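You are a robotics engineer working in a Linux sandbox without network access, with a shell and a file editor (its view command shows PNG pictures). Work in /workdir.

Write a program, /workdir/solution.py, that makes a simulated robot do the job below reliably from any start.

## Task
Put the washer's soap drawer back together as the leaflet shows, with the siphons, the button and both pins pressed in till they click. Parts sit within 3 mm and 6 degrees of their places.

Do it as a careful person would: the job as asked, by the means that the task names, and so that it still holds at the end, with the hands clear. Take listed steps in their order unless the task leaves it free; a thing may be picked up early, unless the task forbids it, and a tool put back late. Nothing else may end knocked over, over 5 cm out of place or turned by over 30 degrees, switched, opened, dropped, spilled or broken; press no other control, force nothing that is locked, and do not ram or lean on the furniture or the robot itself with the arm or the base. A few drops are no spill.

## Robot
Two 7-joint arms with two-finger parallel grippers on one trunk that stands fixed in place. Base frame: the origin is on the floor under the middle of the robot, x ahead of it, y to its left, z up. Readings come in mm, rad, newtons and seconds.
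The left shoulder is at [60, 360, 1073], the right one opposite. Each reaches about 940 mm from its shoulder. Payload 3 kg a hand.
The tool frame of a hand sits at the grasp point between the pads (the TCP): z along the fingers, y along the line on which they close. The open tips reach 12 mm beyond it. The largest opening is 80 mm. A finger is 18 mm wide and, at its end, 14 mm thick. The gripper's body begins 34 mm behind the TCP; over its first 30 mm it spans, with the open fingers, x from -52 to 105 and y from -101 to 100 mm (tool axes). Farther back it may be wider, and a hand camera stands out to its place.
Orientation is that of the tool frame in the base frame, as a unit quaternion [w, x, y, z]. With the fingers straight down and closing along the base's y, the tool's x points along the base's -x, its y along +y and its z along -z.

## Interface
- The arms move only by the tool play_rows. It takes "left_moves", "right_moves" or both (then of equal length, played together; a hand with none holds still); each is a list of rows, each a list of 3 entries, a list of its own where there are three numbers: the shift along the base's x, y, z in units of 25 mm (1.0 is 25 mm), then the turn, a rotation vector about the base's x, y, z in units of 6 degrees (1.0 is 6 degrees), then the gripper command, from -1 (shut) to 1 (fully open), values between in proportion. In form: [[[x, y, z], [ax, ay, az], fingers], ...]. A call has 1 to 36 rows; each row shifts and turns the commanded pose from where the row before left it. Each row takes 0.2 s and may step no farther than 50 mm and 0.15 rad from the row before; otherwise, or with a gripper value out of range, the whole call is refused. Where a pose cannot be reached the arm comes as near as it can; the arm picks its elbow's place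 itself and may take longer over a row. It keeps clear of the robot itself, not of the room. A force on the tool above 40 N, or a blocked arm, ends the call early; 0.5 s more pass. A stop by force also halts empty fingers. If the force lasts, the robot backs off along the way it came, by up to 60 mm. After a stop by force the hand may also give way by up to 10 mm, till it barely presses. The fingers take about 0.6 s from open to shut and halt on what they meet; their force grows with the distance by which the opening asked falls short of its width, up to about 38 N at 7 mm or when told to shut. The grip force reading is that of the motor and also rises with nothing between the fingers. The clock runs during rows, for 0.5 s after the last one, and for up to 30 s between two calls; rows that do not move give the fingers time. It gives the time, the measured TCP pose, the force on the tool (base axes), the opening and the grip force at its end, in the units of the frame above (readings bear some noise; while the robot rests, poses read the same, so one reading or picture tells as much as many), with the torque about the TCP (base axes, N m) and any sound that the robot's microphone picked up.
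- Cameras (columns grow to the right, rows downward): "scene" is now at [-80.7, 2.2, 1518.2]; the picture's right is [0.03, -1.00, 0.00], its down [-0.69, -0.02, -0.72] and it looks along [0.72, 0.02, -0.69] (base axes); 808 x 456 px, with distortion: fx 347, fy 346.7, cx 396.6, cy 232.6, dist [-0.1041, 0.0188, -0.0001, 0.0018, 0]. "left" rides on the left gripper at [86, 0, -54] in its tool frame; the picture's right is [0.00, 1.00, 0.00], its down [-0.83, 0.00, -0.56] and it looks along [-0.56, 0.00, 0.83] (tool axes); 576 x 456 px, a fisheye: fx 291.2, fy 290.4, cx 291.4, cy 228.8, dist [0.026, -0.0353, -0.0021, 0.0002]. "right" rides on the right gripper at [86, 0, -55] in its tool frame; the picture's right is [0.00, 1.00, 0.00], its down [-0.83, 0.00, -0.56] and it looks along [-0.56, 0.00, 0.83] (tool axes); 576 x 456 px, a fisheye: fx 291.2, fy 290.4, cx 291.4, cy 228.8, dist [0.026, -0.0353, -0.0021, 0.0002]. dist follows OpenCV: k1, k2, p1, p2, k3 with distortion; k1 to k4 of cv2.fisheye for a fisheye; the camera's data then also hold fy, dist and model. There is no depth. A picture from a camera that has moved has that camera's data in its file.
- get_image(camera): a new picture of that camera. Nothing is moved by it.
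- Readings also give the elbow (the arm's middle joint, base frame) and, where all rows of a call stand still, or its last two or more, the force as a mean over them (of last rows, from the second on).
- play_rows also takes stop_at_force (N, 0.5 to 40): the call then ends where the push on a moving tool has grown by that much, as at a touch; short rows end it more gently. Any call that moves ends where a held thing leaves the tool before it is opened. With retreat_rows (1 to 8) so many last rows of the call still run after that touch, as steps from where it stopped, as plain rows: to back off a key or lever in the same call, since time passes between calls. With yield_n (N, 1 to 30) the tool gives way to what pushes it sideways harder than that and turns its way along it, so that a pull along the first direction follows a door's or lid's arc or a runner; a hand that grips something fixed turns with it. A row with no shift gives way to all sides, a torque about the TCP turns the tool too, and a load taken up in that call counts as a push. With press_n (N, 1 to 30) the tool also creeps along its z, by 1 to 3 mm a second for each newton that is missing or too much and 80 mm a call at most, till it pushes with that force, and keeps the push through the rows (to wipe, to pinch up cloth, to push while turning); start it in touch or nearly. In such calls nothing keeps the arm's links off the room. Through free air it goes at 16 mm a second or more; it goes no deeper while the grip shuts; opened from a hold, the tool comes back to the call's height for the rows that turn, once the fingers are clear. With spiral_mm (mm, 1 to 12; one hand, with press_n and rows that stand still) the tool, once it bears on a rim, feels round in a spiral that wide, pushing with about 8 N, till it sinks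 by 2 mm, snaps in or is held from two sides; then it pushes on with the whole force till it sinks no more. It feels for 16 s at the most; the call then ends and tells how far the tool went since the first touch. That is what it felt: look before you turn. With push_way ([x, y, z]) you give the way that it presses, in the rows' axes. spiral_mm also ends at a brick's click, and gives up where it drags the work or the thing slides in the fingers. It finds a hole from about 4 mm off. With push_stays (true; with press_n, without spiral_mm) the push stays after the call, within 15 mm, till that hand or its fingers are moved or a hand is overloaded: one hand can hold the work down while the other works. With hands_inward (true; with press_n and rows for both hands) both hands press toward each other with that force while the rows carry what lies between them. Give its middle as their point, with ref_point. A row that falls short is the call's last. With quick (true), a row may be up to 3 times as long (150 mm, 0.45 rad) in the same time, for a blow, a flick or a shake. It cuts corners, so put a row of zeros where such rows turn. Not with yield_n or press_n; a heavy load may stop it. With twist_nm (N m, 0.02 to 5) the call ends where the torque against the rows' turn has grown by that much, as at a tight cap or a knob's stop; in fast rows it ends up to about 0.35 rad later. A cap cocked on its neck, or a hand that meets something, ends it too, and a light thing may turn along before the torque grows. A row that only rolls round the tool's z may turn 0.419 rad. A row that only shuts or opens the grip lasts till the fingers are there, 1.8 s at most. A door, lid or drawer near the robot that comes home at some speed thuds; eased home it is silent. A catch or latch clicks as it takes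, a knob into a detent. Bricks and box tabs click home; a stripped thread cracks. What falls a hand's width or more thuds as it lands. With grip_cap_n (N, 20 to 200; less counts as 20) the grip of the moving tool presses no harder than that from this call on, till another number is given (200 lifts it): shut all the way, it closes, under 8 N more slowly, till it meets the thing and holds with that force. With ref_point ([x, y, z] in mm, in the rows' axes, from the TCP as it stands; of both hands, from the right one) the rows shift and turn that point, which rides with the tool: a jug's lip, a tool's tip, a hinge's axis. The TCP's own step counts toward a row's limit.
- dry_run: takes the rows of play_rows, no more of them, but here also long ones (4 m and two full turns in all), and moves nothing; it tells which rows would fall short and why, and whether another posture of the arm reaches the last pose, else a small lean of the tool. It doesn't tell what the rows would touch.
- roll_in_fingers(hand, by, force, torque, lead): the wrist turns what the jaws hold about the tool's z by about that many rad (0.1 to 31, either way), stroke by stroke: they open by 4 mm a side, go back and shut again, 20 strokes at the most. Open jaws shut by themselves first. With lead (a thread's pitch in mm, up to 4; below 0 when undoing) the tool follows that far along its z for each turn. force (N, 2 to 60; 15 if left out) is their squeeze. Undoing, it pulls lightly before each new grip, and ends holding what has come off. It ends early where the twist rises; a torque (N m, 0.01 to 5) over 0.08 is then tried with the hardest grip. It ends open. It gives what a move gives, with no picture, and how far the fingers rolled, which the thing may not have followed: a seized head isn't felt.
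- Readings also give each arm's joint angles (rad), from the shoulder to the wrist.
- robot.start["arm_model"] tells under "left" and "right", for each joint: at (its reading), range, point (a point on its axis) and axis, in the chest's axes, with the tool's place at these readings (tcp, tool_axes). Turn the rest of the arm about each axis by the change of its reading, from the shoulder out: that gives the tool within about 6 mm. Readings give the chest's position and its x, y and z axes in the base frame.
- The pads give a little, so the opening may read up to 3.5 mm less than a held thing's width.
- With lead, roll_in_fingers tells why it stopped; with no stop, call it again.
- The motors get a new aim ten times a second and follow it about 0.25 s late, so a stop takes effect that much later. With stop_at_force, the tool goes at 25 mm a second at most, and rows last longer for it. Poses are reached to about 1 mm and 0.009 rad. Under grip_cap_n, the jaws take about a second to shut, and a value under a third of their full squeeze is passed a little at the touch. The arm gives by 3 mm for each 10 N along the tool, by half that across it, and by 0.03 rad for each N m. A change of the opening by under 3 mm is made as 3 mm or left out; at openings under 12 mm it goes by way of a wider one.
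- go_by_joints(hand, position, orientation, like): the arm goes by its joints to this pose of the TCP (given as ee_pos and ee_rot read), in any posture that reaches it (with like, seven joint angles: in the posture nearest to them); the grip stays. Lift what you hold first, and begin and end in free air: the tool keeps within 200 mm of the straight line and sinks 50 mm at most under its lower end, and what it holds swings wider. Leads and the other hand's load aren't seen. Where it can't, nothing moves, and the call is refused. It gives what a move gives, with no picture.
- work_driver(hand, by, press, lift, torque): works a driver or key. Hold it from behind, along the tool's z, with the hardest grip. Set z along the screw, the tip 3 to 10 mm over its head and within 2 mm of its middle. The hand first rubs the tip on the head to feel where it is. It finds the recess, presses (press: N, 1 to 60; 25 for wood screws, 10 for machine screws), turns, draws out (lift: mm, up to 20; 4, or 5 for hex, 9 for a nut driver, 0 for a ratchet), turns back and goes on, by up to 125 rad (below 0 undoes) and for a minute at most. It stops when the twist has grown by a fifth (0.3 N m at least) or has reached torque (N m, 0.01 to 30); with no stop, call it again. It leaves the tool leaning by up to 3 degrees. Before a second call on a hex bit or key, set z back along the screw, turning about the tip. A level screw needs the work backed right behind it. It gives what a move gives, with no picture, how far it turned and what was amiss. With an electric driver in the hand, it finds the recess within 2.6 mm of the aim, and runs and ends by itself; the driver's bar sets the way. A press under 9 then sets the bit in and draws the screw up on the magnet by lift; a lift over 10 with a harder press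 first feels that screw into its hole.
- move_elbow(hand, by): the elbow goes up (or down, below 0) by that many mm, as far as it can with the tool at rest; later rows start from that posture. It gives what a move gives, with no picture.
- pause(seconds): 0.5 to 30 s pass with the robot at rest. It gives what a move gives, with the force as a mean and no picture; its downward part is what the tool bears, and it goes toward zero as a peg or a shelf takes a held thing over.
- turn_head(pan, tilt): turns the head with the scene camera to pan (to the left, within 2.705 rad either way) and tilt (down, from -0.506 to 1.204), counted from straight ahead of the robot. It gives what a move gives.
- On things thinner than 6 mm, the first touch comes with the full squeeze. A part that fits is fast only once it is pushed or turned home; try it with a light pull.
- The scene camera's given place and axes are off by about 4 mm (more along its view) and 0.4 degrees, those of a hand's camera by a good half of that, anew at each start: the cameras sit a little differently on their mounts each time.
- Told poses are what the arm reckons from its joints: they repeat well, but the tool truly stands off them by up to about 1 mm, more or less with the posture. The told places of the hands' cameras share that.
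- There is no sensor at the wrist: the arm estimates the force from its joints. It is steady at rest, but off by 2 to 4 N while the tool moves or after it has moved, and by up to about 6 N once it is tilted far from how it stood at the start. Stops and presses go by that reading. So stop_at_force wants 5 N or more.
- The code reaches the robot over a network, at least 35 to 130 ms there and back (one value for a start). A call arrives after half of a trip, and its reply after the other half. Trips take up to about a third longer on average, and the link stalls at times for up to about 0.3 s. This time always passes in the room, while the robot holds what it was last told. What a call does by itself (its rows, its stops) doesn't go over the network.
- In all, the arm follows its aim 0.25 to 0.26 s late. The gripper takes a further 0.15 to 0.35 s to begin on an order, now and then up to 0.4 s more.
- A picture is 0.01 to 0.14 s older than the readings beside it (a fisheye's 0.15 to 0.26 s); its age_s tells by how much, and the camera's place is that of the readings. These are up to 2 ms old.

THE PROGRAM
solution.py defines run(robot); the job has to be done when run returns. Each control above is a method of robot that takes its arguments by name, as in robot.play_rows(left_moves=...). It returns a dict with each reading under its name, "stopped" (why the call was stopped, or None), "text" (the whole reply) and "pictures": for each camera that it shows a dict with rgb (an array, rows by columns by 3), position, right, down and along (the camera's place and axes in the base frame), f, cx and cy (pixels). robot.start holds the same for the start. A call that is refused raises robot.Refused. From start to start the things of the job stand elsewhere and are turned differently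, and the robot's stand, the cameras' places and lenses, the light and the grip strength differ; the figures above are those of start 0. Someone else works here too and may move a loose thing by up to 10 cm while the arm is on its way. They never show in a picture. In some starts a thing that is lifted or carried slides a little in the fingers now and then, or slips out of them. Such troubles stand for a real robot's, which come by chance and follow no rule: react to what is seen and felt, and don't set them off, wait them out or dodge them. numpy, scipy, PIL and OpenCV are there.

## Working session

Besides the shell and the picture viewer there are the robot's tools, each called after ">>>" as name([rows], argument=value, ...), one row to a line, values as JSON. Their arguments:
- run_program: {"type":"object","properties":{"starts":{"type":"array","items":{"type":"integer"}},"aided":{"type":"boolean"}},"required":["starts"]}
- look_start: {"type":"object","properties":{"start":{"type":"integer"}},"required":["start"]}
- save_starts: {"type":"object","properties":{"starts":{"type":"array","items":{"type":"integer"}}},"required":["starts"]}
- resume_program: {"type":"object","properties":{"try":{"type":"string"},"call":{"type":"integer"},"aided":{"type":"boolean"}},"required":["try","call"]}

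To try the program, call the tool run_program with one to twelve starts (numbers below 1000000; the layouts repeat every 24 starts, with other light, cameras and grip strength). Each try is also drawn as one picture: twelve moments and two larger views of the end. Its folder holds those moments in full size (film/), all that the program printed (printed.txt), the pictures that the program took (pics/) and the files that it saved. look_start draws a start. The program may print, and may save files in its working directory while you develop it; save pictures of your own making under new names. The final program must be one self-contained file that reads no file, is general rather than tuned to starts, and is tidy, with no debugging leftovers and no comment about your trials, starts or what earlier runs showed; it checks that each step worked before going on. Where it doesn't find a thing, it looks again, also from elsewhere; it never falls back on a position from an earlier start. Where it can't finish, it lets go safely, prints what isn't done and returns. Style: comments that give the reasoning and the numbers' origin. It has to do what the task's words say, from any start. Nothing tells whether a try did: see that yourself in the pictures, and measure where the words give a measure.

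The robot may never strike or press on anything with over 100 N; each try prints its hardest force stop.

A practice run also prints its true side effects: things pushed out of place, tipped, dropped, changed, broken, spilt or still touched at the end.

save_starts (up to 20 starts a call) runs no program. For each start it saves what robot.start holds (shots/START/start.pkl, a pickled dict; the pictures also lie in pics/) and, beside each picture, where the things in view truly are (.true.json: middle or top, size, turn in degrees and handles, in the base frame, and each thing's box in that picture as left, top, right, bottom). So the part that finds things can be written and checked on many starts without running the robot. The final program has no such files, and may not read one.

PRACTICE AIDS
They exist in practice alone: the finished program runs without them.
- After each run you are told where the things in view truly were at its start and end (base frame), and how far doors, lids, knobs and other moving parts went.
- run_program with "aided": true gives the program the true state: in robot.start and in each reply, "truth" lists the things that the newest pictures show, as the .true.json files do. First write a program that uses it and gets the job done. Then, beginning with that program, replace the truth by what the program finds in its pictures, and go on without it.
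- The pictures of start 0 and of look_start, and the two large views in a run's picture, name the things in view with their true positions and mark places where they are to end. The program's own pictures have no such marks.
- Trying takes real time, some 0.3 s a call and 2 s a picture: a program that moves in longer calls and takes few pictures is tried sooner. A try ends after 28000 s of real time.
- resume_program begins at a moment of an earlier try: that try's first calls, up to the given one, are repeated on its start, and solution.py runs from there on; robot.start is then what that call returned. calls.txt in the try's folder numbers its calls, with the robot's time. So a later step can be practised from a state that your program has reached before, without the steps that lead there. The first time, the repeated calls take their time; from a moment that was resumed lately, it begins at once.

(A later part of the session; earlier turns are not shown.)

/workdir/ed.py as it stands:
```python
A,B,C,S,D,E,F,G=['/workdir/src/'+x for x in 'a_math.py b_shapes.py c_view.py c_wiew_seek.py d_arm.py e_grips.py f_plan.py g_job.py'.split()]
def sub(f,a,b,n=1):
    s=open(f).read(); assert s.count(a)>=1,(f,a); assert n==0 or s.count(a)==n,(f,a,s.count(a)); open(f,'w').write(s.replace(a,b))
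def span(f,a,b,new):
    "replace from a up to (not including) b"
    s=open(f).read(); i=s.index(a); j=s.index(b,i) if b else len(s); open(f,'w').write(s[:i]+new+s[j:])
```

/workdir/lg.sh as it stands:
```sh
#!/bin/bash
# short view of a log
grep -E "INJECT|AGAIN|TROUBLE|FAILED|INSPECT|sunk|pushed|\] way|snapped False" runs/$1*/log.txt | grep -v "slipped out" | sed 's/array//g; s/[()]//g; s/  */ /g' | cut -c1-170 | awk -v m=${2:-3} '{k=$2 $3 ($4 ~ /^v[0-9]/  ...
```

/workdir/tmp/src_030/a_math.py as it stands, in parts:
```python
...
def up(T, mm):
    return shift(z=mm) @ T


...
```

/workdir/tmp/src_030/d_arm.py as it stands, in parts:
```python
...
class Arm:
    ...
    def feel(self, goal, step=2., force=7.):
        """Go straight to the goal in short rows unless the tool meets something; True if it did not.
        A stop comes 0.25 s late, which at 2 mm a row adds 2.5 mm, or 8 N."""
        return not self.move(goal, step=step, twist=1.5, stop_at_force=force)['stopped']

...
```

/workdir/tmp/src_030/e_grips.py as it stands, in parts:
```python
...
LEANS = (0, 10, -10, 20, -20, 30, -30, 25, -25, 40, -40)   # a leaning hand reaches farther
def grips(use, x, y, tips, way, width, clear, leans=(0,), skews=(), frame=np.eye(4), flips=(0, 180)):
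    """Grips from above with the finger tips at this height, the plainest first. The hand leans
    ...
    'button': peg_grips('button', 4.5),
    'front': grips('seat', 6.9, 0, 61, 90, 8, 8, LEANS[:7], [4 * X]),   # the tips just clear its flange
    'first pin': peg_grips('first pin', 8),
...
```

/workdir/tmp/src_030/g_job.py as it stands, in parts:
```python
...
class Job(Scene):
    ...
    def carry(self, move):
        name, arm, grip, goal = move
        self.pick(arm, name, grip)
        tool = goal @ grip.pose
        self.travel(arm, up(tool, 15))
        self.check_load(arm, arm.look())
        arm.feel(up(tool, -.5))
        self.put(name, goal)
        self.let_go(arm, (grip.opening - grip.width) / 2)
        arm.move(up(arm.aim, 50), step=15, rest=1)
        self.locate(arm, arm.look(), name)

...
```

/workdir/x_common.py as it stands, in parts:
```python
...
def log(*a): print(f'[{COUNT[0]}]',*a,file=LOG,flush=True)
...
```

```bash
cd /workdir; cat sv.py; cat ag.py; python sv.py 030_start73 1 2 68 69 70 71
```

```text
from dev import *
# sv.py run scale cols n1 n2 ... : draw kept views
def kept(run,n):
    f=glob.glob(f'/workdir/runs/{run}*/v{int(n):03d}_*.pkl')[0]; p,tool,mount,op,white,items,others=pickle.load(open(f,'rb')); p['rgb']=cv2.imdecode(p['rgb'],1)
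    v=View(p,tool,mount,op,white); v.label=os.path.basename(f)[:-4]; return v,items,others
if __name__=='__main__':
    ims=[]
    for n in sys.argv[4:]:
        run,n=n.split(':') if ':' in n else (sys.argv[1],n)
        v,items,others=kept(run,n.rstrip('rc')); ims.append(draw(v,[] if n[-1]=='r' else [(SHAPES[a],b) for a,b,c in items],float(sys.argv[2]),others,label=v.label,crop=n[-1]=='c'))
    tile(ims,int(sys.argv[3]),'tmp/a.png')
from sv import *
class FA:
    def __init__(s,n): s.name=n; s.load=None; s.side=1 if n=='left' else -1
def case(run,k):
    n,score,pose,at,seated,area,place,tr,ks=pickle.load(open(glob.glob(f'/workdir/runs/{run}*/again_v{int(k):03d}.pkl')[0],'rb'))
    J=Job.__new__(Job); Scene.__init__(J,[FA('left'),FA('right')]); J.at,J.seated,J.area=at,seated,area; J.missing={n:place}
    if n!='body': J.at.pop(n,None)
    V=[kept(run,x[1:])[0] for x in ks]; t=min(tr,key=lambda t: np.linalg.norm(t['centre'][:2]-place[:2])+1000*any(apart(J.pose(m),shift(*t['centre']))<20 for m in J.standing() if 'pin' in m and 'pin' in n and m!='pin holder'))
    return n,J,V,t,Found(score,pose),place
def patch(v,c,r,sc,items=(),others=(),cmap=None,label=''):
    u=v.project(np.array(c,float)); rr=int(r*291/np.linalg.norm(v.eye-c)); M=np.array([[1,0,rr-u[0]],[0,1,rr-u[1]]])*sc/(2*rr)
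    src=v.picture['rgb'][:,:,::-1].copy() if cmap is None else np.repeat((v.colour(cmap)*255).astype(np.uint8)[...,None],3,2)
    im=cv2.warpAffine(src,M,(sc,sc),flags=cv2.INTER_CUBIC)
    for shape,T in items:
        pts,px,nm,s=visible_edges(v,shape,T,others)
        if len(px):
            m,cl=find_edges(v,shape.colour,px,nm,2.,True)
            for p,mm,cc in zip(px,m,cl): cv2.circle(im,tuple(np.round(M@[*p,1]).astype(int)),1,(0,255,0) if cc>.2 and abs(mm)<1.2 else (0,0,255),-1)
    cv2.putText(im,label,(3,12),0,.45,(0,255,255),1); return im
if __name__=='__main__':
    ims=[]
    for a in sys.argv[1:]:
        n,J,V,t,f,place=case(*a.split(':')); sh=SHAPES[n]; r=sh.radius+22
        ims+=[patch(v,t['centre'],r,230,[(sh,f.pose)] if f.score and i<1 else [],J.walls(n),label=a[-6:] if not i else '') for i,v in enumerate(V)]+[patch(v,t['centre'],r,230,cmap=sh.colour) for v in V[::2]]
    tile(ims,6,'tmp/a.png')
```

View /workdir/tmp/a.png

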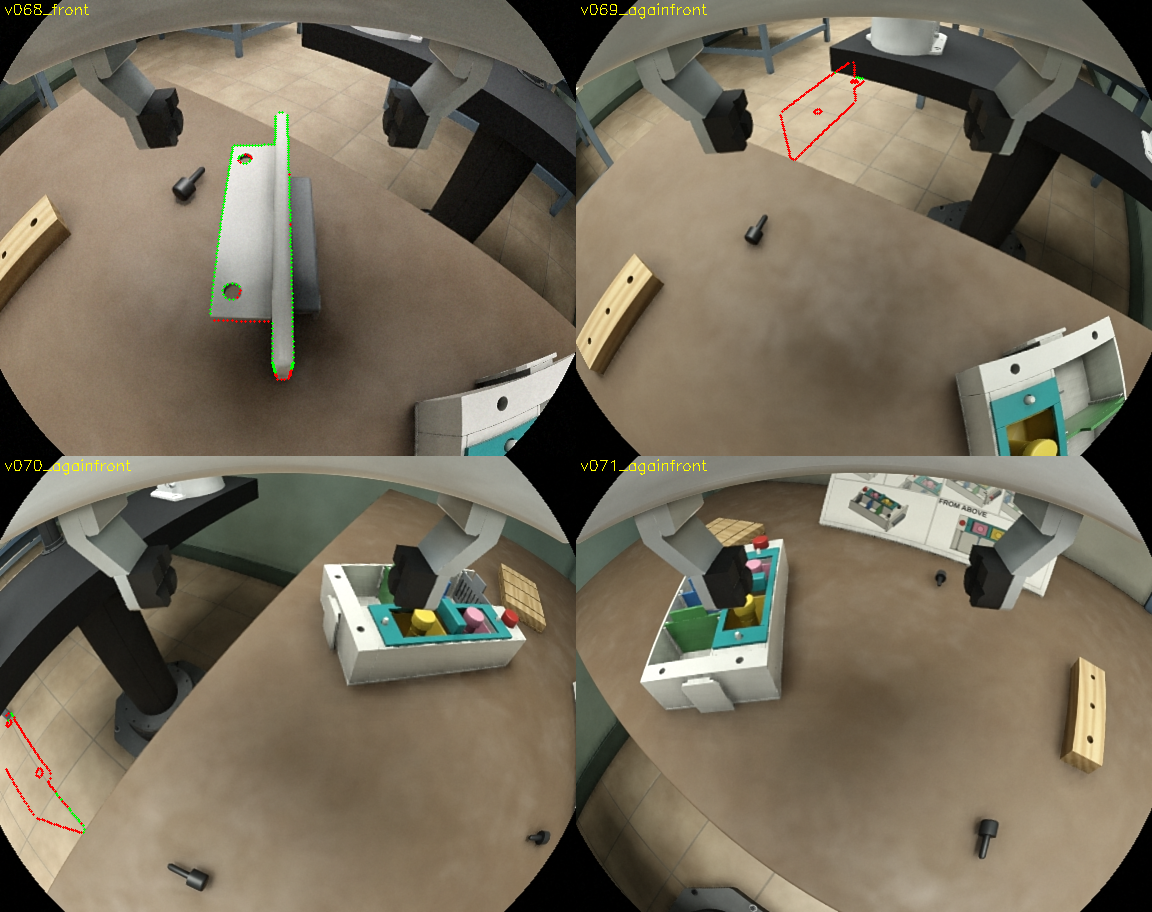

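View /workdir/runs/030_start73/film/10_594s.png

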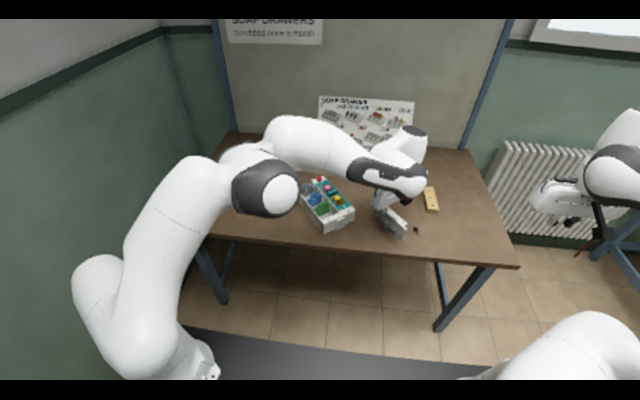

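```bash
cd /workdir; ls runs/029_start54/film; head -3 runs/029_start54/calls.txt; cat x7.py; cat xa.py; cat mk.sh; cat x_common.py | head -150
```

```text
00_0s.png
01_26s.png
02_62s.png
03_92s.png
04_118s.png
05_148s.png
06_178s.png
07_221s.png
08_278s.png
09_357s.png
10_447s.png
11_556s.png
1 3.8 s play_rows
2 6.5 s play_rows
3 8.4 s play_rows
_run=run; _install=Job.install
def install(job,n):
    Arm.busy=lambda a: job.other(a).load is not None
    checkpoint(job,n)
    try: _install(job,n)
    except Exception: log('FAILED',traceback.format_exc()[-300:]); raise
Job.install=install
def run(robot):
    seed=int(sum(robot.start['left_ee_pos'])*10)+SEED
    if DROPS: inject(np.random.default_rng(seed).permutation(DROPS)[:NDROP],seed)
    _run(Counting(robot))
DROPS=[]; SEED=0
#!/bin/bash
cat src/*.py x_common.py "$@" > solution.py

import os, pickle, traceback
np.set_printoptions(precision=1,suppress=True,linewidth=200)
LOG=open('log.txt','w'); COUNT=[0,0]
def log(*a): print(f'[{COUNT[0]}]',*a,file=LOG,flush=True)
def extra(r): return ' | '.join(l for l in r['text'].replace('the force on the tool changed by as much as was asked; the commanded pose now lies on the row\'s line, as far along as the tool got','felt').split('\n') if not l.startswith(('stops so far','t:','left_','right_','chest','head','left joints','right joints')))[:330]
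LAST={}; TRUE={}; HELD=[None]; RID=set()
TN={'body':'soap drawer body','front':'drawer front','cover':'cup cover','divider':'prewash divider','gate':'gel gate','button':'release button','first pin':'locking pin','second pin':'locking pin'}
class Counting:
    def __init__(s,robot): s.robot=robot; s.start=robot.start; s.Refused=robot.Refused
    def __getattr__(s,what):
        def f(**a):
            COUNT[0]+=1; r=getattr(s.robot,what)(**a); e=extra(r)
            if what!="get_image" and (r['stopped'] or e.strip()): log('   >>',e)
            for k in {t['name'] for t in r.get('truth') or []}: LAST[k]=[t for t in r['truth'] if t['name']==k]
            for t in r.get('truth') or []:
                k=t['name']; c=np.array(t['centre']); old=TRUE.setdefault(k,[]); d=[np.linalg.norm(o-c) for o in old]
                if d and min(d)>4 and k!='locking pin' and k!=HELD[0]: k not in RID and log('   TRUTH moved',k,old[int(np.argmin(d))],'->',c,t['yaw'],t['tilt'])
                if k=='locking pin' and len(old)<2 and not(d and min(d)<4) or not d: old.append(c)
                else: old[int(np.argmin(d))]=c
            return r
        return f
def keep(tag,view,items,others=()):
    COUNT[1]+=1; n=f'v{COUNT[1]:03d}_{tag.replace(" ","")}'; p=dict(view.picture)
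    p['rgb']=cv2.imencode('.png',np.ascontiguousarray(p['rgb']))[1]
    pickle.dump((p,view.tool,inverse(view.tool)@view.pose,view.opening,view.white,items,others),open(n+'.pkl','wb')); return n[:4]
def note(what,*a):
    if what=='grasp': HELD[0]=TN.get(a[0],a[0])
    if what=='travel':
        if a[3]>2 or a[4]>.8 or abs(a[5].reading('joint angles')[2])>.7: log(what,a[0],a[1],f'{a[3]:.1f} {a[4]:.1f}',np.array(a[5].reading('joint angles')))
    elif what=='found': log(what,a[0],f'{a[1]:.2f}',None if a[2] is None else a[2][:3,3]) if a[1]<.5 else None
    elif what=='locate': log(what,a[0],keep(a[0],a[1],[(a[0],a[2].pose,a[3])],a[4]),f'{a[2].share:.2f} {a[2].rough:.2f}/{a[2].count}',offset(inverse(a[3])@a[2].pose))
    elif what=='load': log(what,a[0],keep('load'+a[0],a[1],[(a[0],a[2].pose,a[3])]),f'{a[2].share:.2f}/{a[2].count}',offset(inverse(a[4])@a[2].pose@inverse(a[3])@a[4]),a[1].opening)
    elif what in('down','press'): log(what,offset(inverse(a[1])@a[0].pose)*[1,1,-1,1,1,1],'F',np.array(a[0].reading('wrist_force')),a[0].reading('opening'))
    elif what=='tilt': log(what,a[0],keep('tilt'+a[0],a[1],[(a[0],a[2].pose,a[3])]),f'{a[2].share:.2f}/{a[2].count}',offset(inverse(a[4])@a[2].pose@inverse(a[3])@a[4]))
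    elif what=='way': g=a[1].grip; log(what,a[0],a[1].arm.name,g.use,f'w{g.width:.0f} o{g.opening:.0f} lean{g.lean}',g.pose[:3,3],g.pose[:3,2]) if g.use=='pinch' or g.lean else 0
    elif what=='again':
        n,f,views,job,place=a; ks=[keep('again'+n,v,[(n,f.pose,None)] if f.score else [],job.walls(n)) for v in views]; tr=LAST.get(TN.get(n,n))
        pickle.dump((n,f.score,f.pose,dict(job.at),dict(job.seated),job.area,place,tr,ks),open(f'again_{ks[0]}.pkl','wb'))
        log('AGAIN',n,ks[0],f'{f.score:.2f}',*((apply(f.pose,SHAPES[n].middle),'tilt',round(angle(f.pose[:3,2],Z)),'in body',apply(inverse(job.at['body'])@f.pose,SHAPES[n].middle)) if f.score else ()),'true',[(np.array(t['centre']),t['tilt']) for t in tr or []])
    elif what=='seated':
        n,arm,job=a; RID.add(TN.get(n,n)) if 'pin' not in n else 0
        log('SEATED',n,'true',[(apply(inverse(job.at['body']),t['centre']),t['tilt']) for t in LAST.get(TN.get(n,n),[])])
    elif what=='inspect':
        job,V=a; [keep('end',v,[]) for v in V]; pickle.dump((job.at,job.seated),open('end.pkl','wb'))
        log('INSPECT',*[f'{n}:{f.rough:.2f}/{f.count}' if (f:=sunk_at(V,SHAPES[n],job.pose(n),job.walls(n))) else n+':NONE' for n in job.seated])
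    elif what=='miss': log(what,a[0]) if 2<np.abs(a[0]).max()<8 else None
    elif what=='touch': log(what,offset(inverse(a[2])@a[1]))
    else: log(what,*a)
def checkpoint(job,tag):
    pickle.dump((COUNT[0],job.at,job.seated,job.area,[(a.mount,a.white,a.asked,a.aim) for a in job.arms]),open(f'cp_{tag.replace(" ","")}.pkl','wb')); log('== checkpoint',tag)
def inject(names,seed):
    "dev only: open the fingers once per named part at a random moment of its carry"
    rng=np.random.default_rng(seed); todo={n:1/rng.choice([12,45]) for n in names}; play=Arm.play; log('TO DROP',todo)
    def dropping(arm,poses,**o):
        if arm.load and arm.load.name in todo and not arm.busy() and len(poses) and apart(poses[-1],arm.aim)>3:
            k=rng.geometric(todo[arm.load.name])
            if k<=len(poses):
                del todo[arm.load.name]; (name,g,pose)=arm.load
                if k>1: play(arm,poses[:k-1],**o)
                arm.load=None; arm.asked=min(80,g.width+12); play(arm,(list(poses[k-1:])+[poses[-1]]*3)[:3],**o)
                place=apply(arm.pose@pose,SHAPES[name].middle); log('INJECT drop',name,place); arm.move(drawn_back(arm.aim,40),step=10); raise Lost(name,place)
        return play(arm,poses,**o)
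    Arm.play=dropping
```

```bash
cd /workdir; cat > solution.py <<'EOF'
import numpy as np
def run(robot):
    print(robot.start['text'][:900])
    for cam in ('left','scene','scene','scene'):
        r=robot.get_image(camera=cam)
        print(r['t'], cam, [(t['centre'],t['tilt'],t['yaw']) for t in r.get('truth') or [] if 'front' in t['name']])
EOF
```

```text
(no output)
```

>>> resume_program(try="030_start73", call=322, aided=true)

```text
start 73: the program crashed; ended at 606 s after 1 calls; force stops 0; side effects: sd front on the floor; picture: runs/031_start73/film.png
truly, at the start (base frame, mm): soap drawer body middle [759.0, 49.0, 772.0], turned -68.0 degrees; strainer middle [858.0, 300.0, 778.0], turned -91.0 degrees; gel gate middle [858.0, 250.0, 779.0], turned -91.0 degrees; prewash divider middle [859.0, 350.0, 778.0], turned -91.0 degrees; softener cup middle [681.0, 255.0, 762.0], turned 111.0 degrees; bleach cup middle [586.0, 440.0, 762.0], turned -25.0 degrees; cup cover middle [572.0, 81.0, 749.0], turned 106.0 degrees; drawer front middle [616.0, -176.0, 775.0], turned 130.0 degrees; softener siphon middle [580.0, -339.0, 751.0], turned 80.0 degrees; bleach siphon middle [781.0, -185.0, 751.0], turned -82.0 degrees; release button middle [844.0, -140.0, 751.0], turned 119.0 degrees; locking pin middle [899.0, -117.0, 748.0], turned -68.0 degrees; locking pin middle [605.0, -274.0, 748.0], turned 89.0 degrees; pin holder middle [780.0, -350.0, 752.0], turned -90.0 degrees; draining block middle [858.0, 300.0, 751.0], turned -91.0 degrees
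truly, at the end (base frame, mm): soap drawer body middle [683.0, 74.0, 772.0], turned -143.0 degrees; strainer middle [742.0, 154.0, 776.0], turned 37.0 degrees; gel gate middle [689.0, 113.0, 777.0], turned 38.0 degrees; prewash divider middle [641.0, 76.0, 777.0], turned 37.0 degrees; softener cup middle [735.0, 66.0, 766.0], turned -143.0 degrees; bleach cup middle [680.0, 23.0, 766.0], turned 37.0 degrees; cup cover middle [708.0, 43.0, 804.0], turned -142.0 degrees; drawer front middle [388.0, -122.0, 178.0], turned -80.0 degrees; softener siphon middle [735.0, 66.0, 781.0], turned -151.0 degrees; bleach siphon middle [680.0, 23.0, 781.0], turned -143.0 degrees; release button middle [788.0, 105.0, 794.0], turned 142.0 degrees; locking pin middle [899.0, -117.0, 748.0], turned -68.0 degrees; locking pin middle [605.0, -274.0, 748.0], turned 89.0 degrees; pin holder middle [780.0, -350.0, 752.0], turned -90.0 degrees
t: 606.1
left_ee_pos: [606.7, -140.4, 886.0]
left_ee_rot: [0.003, 0.878, 0.478, 0.0]
left_wrist_force: [0.4, -0.1, -1.0]
left_ft_torque: [0.07, -0.02, 0.12]
left_opening: 0.0
left_finger_force: 32.3
left_joint angles: [0.52, 0.833, 0.307, 1.335, -0.265, 1.009, -1.272]
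left_elbow: [295.9, 195.9, 1228.1]
right_ee_pos: [400.5, -520.0, 1060.0]
right_ee_rot: [-0.001, -0.003, 1.0, 0.001]
right_wrist_force: [1.3, -0.1, -0.4]
right_ft_torque: [-0.2, -0.12, 0.01]
right_opening: 28.4
right_finger_force: 0.0
right_joint angles: [-2.571, 0.846, 2.248, 2.569, -0.656, 1.265, 0.108]
right_elbow: [-76.1, -524.1, 1321.1]
left joints allow a turn about the tool's z of: [2.618, -3.665]
chest position: [0.1, -0.2, 1073.1]
chest axes: [[1.0, 0.0, 0.0], [0.0, 1.0, 0.0], [0.0, 0.0, 1.0]]
head pan, tilt: [0.134, 0.775]
stopped in row 5 (left hand): the held thing left the tool; the commanded pose is now the mea
Traceback (most recent call last):
  File "solution.py", line 6, in run
    print(r['t'], cam, [(t['centre'],t['tilt'],t['yaw']) for t in r.get('truth') or [] if 'front' in t['name']])
          ~^^^^^
KeyError: 't'
```

```bash
cd /workdir; diff -rq src tmp/src_030; python final.py; wc -l solution.py; cat final.py; ls runs/031_start73 runs/031_start73/film; cat runs/031_start73/printed.txt | tail -5
```

```text
1948 lines; longest 133
1947 solution.py
"Build the clean solution.py from src/."
import glob, re, ast
text = ''
for f in sorted(glob.glob('/workdir/src/*.py')):
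    s = open(f).read().strip('\n')
    text += ('\n\n\n' if text else '') + s
lines = [l for l in text.split('\n') if not re.match(r'\s*note\(', l)]
text = re.sub(r'\n{4,}', '\n\n\n', '\n'.join(lines))
text = re.sub(r'\n\n\n(    def )', r'\n\n\1', text) + '\n'
assert 'note(' not in text
ast.parse(text)
open('/workdir/solution.py', 'w').write(text)
print(len(text.split('\n')), 'lines; longest', max(map(len, text.split('\n'))))
runs/031_start73:
calls.txt
film
film.png
pics
printed.txt
solution.py

runs/031_start73/film:
00_0s.png
01_35s.png
02_74s.png
03_94s.png
04_130s.png
05_170s.png
06_222s.png
07_277s.png
08_345s.png
09_405s.png
10_503s.png
11_606s.png
  File "solution.py", line 6, in run
    print(r['t'], cam, [(t['centre'],t['tilt'],t['yaw']) for t in r.get('truth') or [] if 'front' in t['name']])
          ~^^^^^
KeyError: 't'
```

```bash
cd /workdir; ./lg.sh 030_start85; sed -n 1,60p runs/030_start85/log.txt | cut -c1-200
```

```text
[22] TROUBLE the body was not where it had been
[30] AGAIN body v002 0.87 [808.3 72.7 766.6] tilt 0 in body [-38.8 -42.2 26.6] true []
[63] AGAIN divider v010 0.72 [711.2 128.4 744.6] tilt 90 in body [ 11.9 -29.8 4.6] true []
[63] FAILED else self.freeing_movesname
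[20] == checkpoint body
[22] locate body v001 0.04 0.05/479 [22.7 -0.8 -0.6  0.   0.  -5.2]
[22] TROUBLE the body was not where it had been
[23] travel left 834 1.0 0.0 [-0.2  1.2  1.1  1.1 -1.   1.4 -2.5]
[25] travel left 929 0.8 0.3 [-0.2  1.1  1.   1.1 -0.9  1.3 -1.5]
[27] travel left 930 0.8 0.4 [-0.1  1.   0.8  1.1 -0.7  1.3  0. ]
[30] AGAIN body v002 0.87 [808.3  72.7 766.6] tilt 0 in body [-38.8 -42.2  26.6] true []
[32] locate body v006 0.96 0.97/452 [ 0.1 -0.1 -1.1  0.   0.   0. ]
[37] grasp body 58.1 58
[39] travel left 879 1.7 0.6 [-0.2  1.3  0.9  1.1 -0.9  1.2 -1.1]
[40] load body v007 0.87/337 [-0.9  0.1 -0.3 -0.1 -0.1  0.2] 58.1
[44] locate body v008 0.94 0.94/461 [ 0.3  0.9 -0.8  0.   0.  -0.6]
[44] == checkpoint divider
[46] locate divider v009 0.98 0.98/89 [ 2.1  0.6 -0.7 -0.1 -1.3 -0.5]
[51] grasp divider 43.3 44.0
[53]    >> stopped in row 20 (left hand): the held thing left the tool; the commanded pose is now the measured one
[55] TROUBLE the divider slipped out of the fingers
[56] travel left 930 0.9 0.1 [-0.6  1.   1.2  1.5 -1.   1.3 -2.4]
[58] travel left 930 0.7 0.1 [-0.6  0.9  1.1  1.5 -0.9  1.2 -1.4]
[60] travel left 929 1.6 0.2 [-0.4  0.8  0.9  1.6 -0.7  1.1  0.1]
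[63] AGAIN divider v010 0.72 [711.2 128.4 744.6] tilt 90 in body [ 11.9 -29.8   4.6] true []
[63] FAILED  else self.freeing_moves(name)
                                                     ~~~~~~~~~~~~~~~~~~^^^^^^
  File "solution.py", line 1451, in freeing_moves
    raise Stuck(f'the {name} lies where the fingers cannot get at it')
<run_path>.Stuck: the divider lies where the fingers cannot get at it
```

```bash
cd /workdir; cat > t47.py <<'EOF'
import glob,re,numpy as np,collections
z=collections.defaultdict(list)
for d in sorted(glob.glob('runs/02[78]_*')+glob.glob('runs/030_*')):
    for l in open(d+'/log.txt'):
        m=re.match(r'\[(\d+)\] load (.*) v\d+ ([\d.]+)/(\d+) \[(.*)\] ([\d.]+)',l)
        if m and float(m[3])>.5:
            v=np.array(m[5].split(),float); z[m[2]].append((abs(v[2]),d[5:],m[1],v))
for n,L in z.items():
    a=np.array([x[0] for x in L]); print(n,len(L),np.percentile(a,[50,90]).round(1),[(x[1],x[2],x[3][[0,2,4]].tolist()) for x in sorted(L,key=lambda x:-x[0])[:2]])
EOF
python t47.py; grep -h "grasp front" runs/02[78]_*/log.txt runs/030*/log.txt | awk '{print $4}' | sort | uniq -c
```

```text
cover 64 [0.4 2.2] [('028_start65', '237', [-1.0, 6.6, 0.9]), ('028_start65', '239', [-1.1, 6.6, 0.8])]
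body 25 [0.4 0.8] [('030_start77', '45', [0.2, 1.8, 0.1]), ('028_start57', '30', [0.9, 1.1, -0.2])]
divider 61 [0.7 4.7] [('028_start56', '30', [0.2, 11.4, 1.4]), ('028_start55', '75', [-1.0, 10.7, 1.1])]
gate 60 [0.7 1.3] [('028_start56', '50', [-0.1, 6.0, 0.5]), ('028_start56', '52', [-0.1, 5.9, 0.5])]
strainer 57 [0.7 2.8] [('028_start55', '115', [-2.2, 6.8, 2.3]), ('030_start72', '116', [-0.6, 6.3, 0.9])]
bleach cup 63 [0.5 1. ] [('028_start59', '105', [-3.2, 2.6, 1.0]), ('030_start77', '119', [-2.0, 1.4, 0.8])]
softener cup 66 [0.4 1.4] [('028_start59', '135', [-3.4, 2.4, 1.2]), ('030_start68', '110', [-1.8, 1.7, -0.0])]
bleach siphon 88 [0.6 1.5] [('028_start65', '145', [6.0, 6.4, 2.4]), ('030_start71', '146', [-0.0, 2.6, 6.2])]
softener siphon 90 [0.8 2.1] [('027_start51', '181', [-1.7, 8.9, 12.1]), ('027_start51', '181', [-0.3, 4.3, -0.6])]
button 101 [0.6 2.1] [('028_start55', '329', [-0.0, 6.8, -0.0]), ('028_start55', '331', [0.0, 6.8, 0.0])]
front 77 [0.4 3.2] [('027_start48', '353', [-1.5, 6.9, 0.9]), ('027_start48', '355', [-2.1, 6.8, 1.3])]
first pin 86 [0.8 1.6] [('030_start68', '360', [-0.0, 5.7, 0.0]), ('030_start68', '362', [-0.0, 5.7, 0.0])]
second pin 84 [0.4 2.4] [('030_start72', '432', [0.0, -3.4, -0.0]), ('030_start72', '430', [0.0, -3.3, -0.0])]
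      2 51.3
      1 7.3
      6 7.4
      6 7.5
     14 7.6
      5 7.7
```

```bash
cd /workdir; grep -n -i -E "stopped" runs/02[78]_*/log.txt | grep -v -E "felt|left the tool" | cut -c1-260; echo; grep -n -B8 -A8 -E "above 40|overload|force on the tool" runs/028_start61/log.txt | cut -c1-220 | head -70
```

```text
runs/027_start48/log.txt:21:[77]    >> stopped in row 1 (right hand): the force on the tool passed its limit at 40 N (the readings are from after the stop); the commanded pose is now the measured one
runs/028_start54/log.txt:150:[288]    >> stopped in row 2 (right hand): the force on the tool passed its limit at 40 N (the readings are from after the stop); the commanded pose is now the measured one
runs/028_start60/log.txt:162:[318]    >> stopped in row 3 (left hand): the force on the tool passed its limit at 41 N (the readings are from after the stop); the commanded pose is now the measured one
runs/028_start64/log.txt:177:[329]    >> stopped in row 2 (left hand): the force on the tool passed its limit at 43 N (the readings are from after the stop); the commanded pose is now the measured one
```

```bash
cd /workdir; sed -n 165,185p runs/028_start64/log.txt | cut -c1-200; echo; sed -n 150,168p runs/028_start60/log.txt | cut -c1-200; echo; sed -n 140,155p runs/028_start54/log.txt | cut -c1-200; echo; sed -n 14,26p runs/027_start48/log.txt | cut -c1-200
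```

```text
[315] down [-1.  -0.1 18.8  0.  -0.5  0.2] F [ 0.8  1.  -0.7] 20.4
[318] down [ 0.1  0.5  1.3 -0.1 -0.5  0.2] F [-0.4  1.9  5.9] 20.4
[319] press [ 0.1  0.4  1.2 -0.2 -0.6  0.2] F [0.5 2.  8.9] 20.4
[320] press [-0.   0.5  1.1 -0.2 -0.6  0.2] F [-0.6  3.  12.4] 20.4
[321] press [-0.3  0.6  0.3 -0.  -0.4  0. ] F [-2.3  3.6 14.6] 20.4
[322] press [-0.3  0.6  0.3 -0.  -0.4  0. ] F [-3.9  4.2 17.8] 20.4
[323] press [-0.3  0.6  0.3  0.  -0.3  0. ] F [-5.1  5.  21.4] 20.4
[324] press [-0.6  1.   0.3  0.  -0.3  0. ] F [-6.5  5.  24.6] 20.4
[325] press [-1.1  1.3  0.3 -0.  -0.4 -0.1] F [-6.6  5.2 28. ] 20.4
[326] press [-1.1  1.3  0.3 -0.  -0.4 -0.1] F [-5.6  5.9 31. ] 20.4
[327] press [-1.2  1.3  0.3 -0.  -0.4 -0.1] F [-7.2  6.7 34.7] 20.4
[328] press [-1.2  1.3  0.3 -0.  -0.4 -0.1] F [-8.8  7.5 38.4] 20.4
[329]    >> stopped in row 2 (left hand): the force on the tool passed its limit at 43 N (the readings are from after the stop); the commanded pose is now the measured one
[329] press [-1.6  2.3  0.4  0.  -0.3  0.2] F [-0.1  3.1  3.4] 20.4
[331]    >> heard: snap
[332] snapped True
[332] SEATED button true []
[332] == checkpoint front
[334] locate front v067 0.95 0.98/288 [0.2 2.6 0.1 0.  0.  0. ]
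[339] grasp front 7.6 8
[341] travel left 902 0.8 0.3 [ 1.   0.8 -1.   1.7  0.8  1.  -0.1]

[304] down [-0.3 -0.4 19.1 -0.2  0.1 -0.3] F [ 1.5 -2.1  0.5] 20.7
[307] down [-0.5 -0.1  1.6 -0.2  0.1 -0.3] F [-0.7 -1.7  8.1] 20.7
[308] press [-0.9 -0.   1.5 -0.2  0.1 -0.3] F [-1.8 -1.7 11.7] 20.7
[309] press [-0.9 -0.1  1.5 -0.1 -0.1 -0.3] F [-1.5 -1.4 14.1] 20.7
[310] press [-1.1 -0.2  1.4 -0.2 -0.2 -0.3] F [-2.9 -0.7 17.5] 20.7
[311] press [-1.2 -0.3  1.4 -0.1 -0.2 -0.3] F [-4.  -1.4 20.4] 20.7
[312] press [-1.6 -0.3  1.3 -0.1 -0.3 -0.3] F [-5.2 -0.8 23.7] 20.7
[313] press [-1.9 -0.   0.6 -0.1 -0.2 -0.3] F [-4.7 -0.7 25.1] 20.7
[314] press [-2.2 -0.   0.6 -0.1 -0.3 -0.3] F [-4.5 -0.6 27.3] 20.7
[315] press [-2.2 -0.   0.6 -0.1 -0.3 -0.3] F [-7.   0.5 31.1] 20.7
[316] press [-2.2 -0.   0.6 -0.1 -0.3 -0.3] F [-8.4  1.4 34.6] 20.7
[317] press [-2.2  0.2  0.4 -0.1 -0.3 -0.3] F [-9.7  2.1 37.7] 20.7
[318]    >> stopped in row 3 (left hand): the force on the tool passed its limit at 41 N (the readings are from after the stop); the commanded pose is now the measured one
[318] press [-4.4  0.7  1.6 -0.1 -0.4 -0.3] F [ 1.5 -4.1  6.4] 20.7
[321] snapped False
[322] SEATED button true []
[323] travel left 858 3.4 0.2 [ 0.2  1.   0.4  1.1 -0.4  1.1 -3. ]
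[324] locate body v065 0.82 0.83/476 [-3.8 -0.3 -1.   0.   0.   0.2]
[328] press [ 0.8 -0.   2.4 -0.1  0.5  0.1] F [-2.1 -1.2 14.5] 0.0

[265] load cover v057 0.94/607 [-0.8  0.  -0.1 -0.3 -0.1  0.2] 11.0
[267] locate body v058 0.87 0.90/546 [-0.5 -0.2 -0.4  0.   0.  -0. ]
[267] load cover v059 0.93/607 [-0.8  0.  -0.1 -0.2 -0.2  0.3] 11.0
[269] down [-0.2  0.4 12.2  0.3 -0.3  0.1] F [-0.6 -0.4 -0.3] 11.0
[272] down [ 0.5  0.7  0.8  0.  -0.1  0. ] F [-1.7  1.4  5.8] 11.0
[275] SEATED cover true []
[275] == checkpoint button
[278] locate front v060 0.91 0.93/279 [-0.1  0.5 -0.   0.   0.  -0.1]
[283] grasp front 7.6 8
[286] load front v061 0.96/293 [-0.4  0.  -0.1  0.9  0.5 -0.1] 7.6
[288]    >> stopped in row 2 (right hand): the force on the tool passed its limit at 40 N (the readings are from after the stop); the commanded pose is now the measured one
[290] locate front v062 0.93 0.95/270 [ 2.3 -0.2 -0.   0.   0.  -0.1]
[293] locate button v063 0.90 1.00/58 [ 0.   0.1 -0.9 -2.4 -0.  -0. ]
[298] grasp button 20.2 22.0
[301] load button v064 0.92/38 [-1.3  0.   1.  -0.   0.3 -0. ] 20.2
[305] locate button v065 0.88 0.98/58 [ 0.  -2.1 -0.4  0.3 -0.   0. ]

[57] grasp divider 43.2 44.0
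[59]    >> stopped in row 26 (left hand): the held thing left the tool; the commanded pose is now the measured one
[61] TROUBLE the divider slipped out of the fingers
[63] travel right 930 1.8 0.3 [-0.   0.8  0.8  1.5 -0.6  1.1 -2.8]
[70] AGAIN divider v008 0.68 [631.9 -23.  776. ] tilt 174 in body [ 56.5 -58.5  36. ] true []
[70] way divider right pinch w3 o15 lean-15 [ 0.  -7.9 -1.6] [-0.  -0.3  1. ]
[72] locate divider v012 0.99 0.99/88 [ 0.2 -0.4  0.  -0.   0.   0. ]
[77]    >> stopped in row 1 (right hand): the force on the tool passed its limit at 40 N (the readings are from after the stop); the commanded pose is now the measured one
[77] grasp divider 2.0 3.0000000000000044
[79] travel right 881 1.6 0.2 [-0.7  0.9  0.9  1.9  1.1  1.   0.7]
[80] load divider v013 0.93/196 [ 0.5  0.2  0.7 -0.3  0.2 -0.3] 2.0
[83] load divider v014 0.92/339 [ 1.3  0.8 -0.1 -0.5 -0.2 -0.3] 58.0
[85] meet [0.2 0.5 0.3 0.4 0.2 0.2]
```

```bash
cd /workdir; python - <<'EOF'
from ed import *
sub(E,"grips('seat', 6.9, 0, 61, 90, 8, 8, LEANS[:7], [4 * X]),   # the tips just clear its flange","grips('seat', 6.9, 0, 59.5, 90, 8, 8, LEANS[:7], [4 * X]),   # as deep as its flange allows")
sub(G,"        arm.feel(up(tool, -.5))\n","        arm.feel(up(tool, .5))   # not pressed down, or a finger would drag it as it opens\n")
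EOF
diff -r src tmp/src_030; ./mk.sh xa.py x7.py; python -c "import ast;ast.parse(open('solution.py').read())"
```

```text
diff -r src/e_grips.py tmp/src_030/e_grips.py
62c62
<     'front': grips('seat', 6.9, 0, 59.5, 90, 8, 8, LEANS[:7], [4 * X]),   # as deep as its flange allows
---
>     'front': grips('seat', 6.9, 0, 61, 90, 8, 8, LEANS[:7], [4 * X]),   # the tips just clear its flange
diff -r src/g_job.py tmp/src_030/g_job.py
271c271
<         arm.feel(up(tool, .5))   # not pressed down, or a finger would drag it as it opens
---
>         arm.feel(up(tool, -.5))
```

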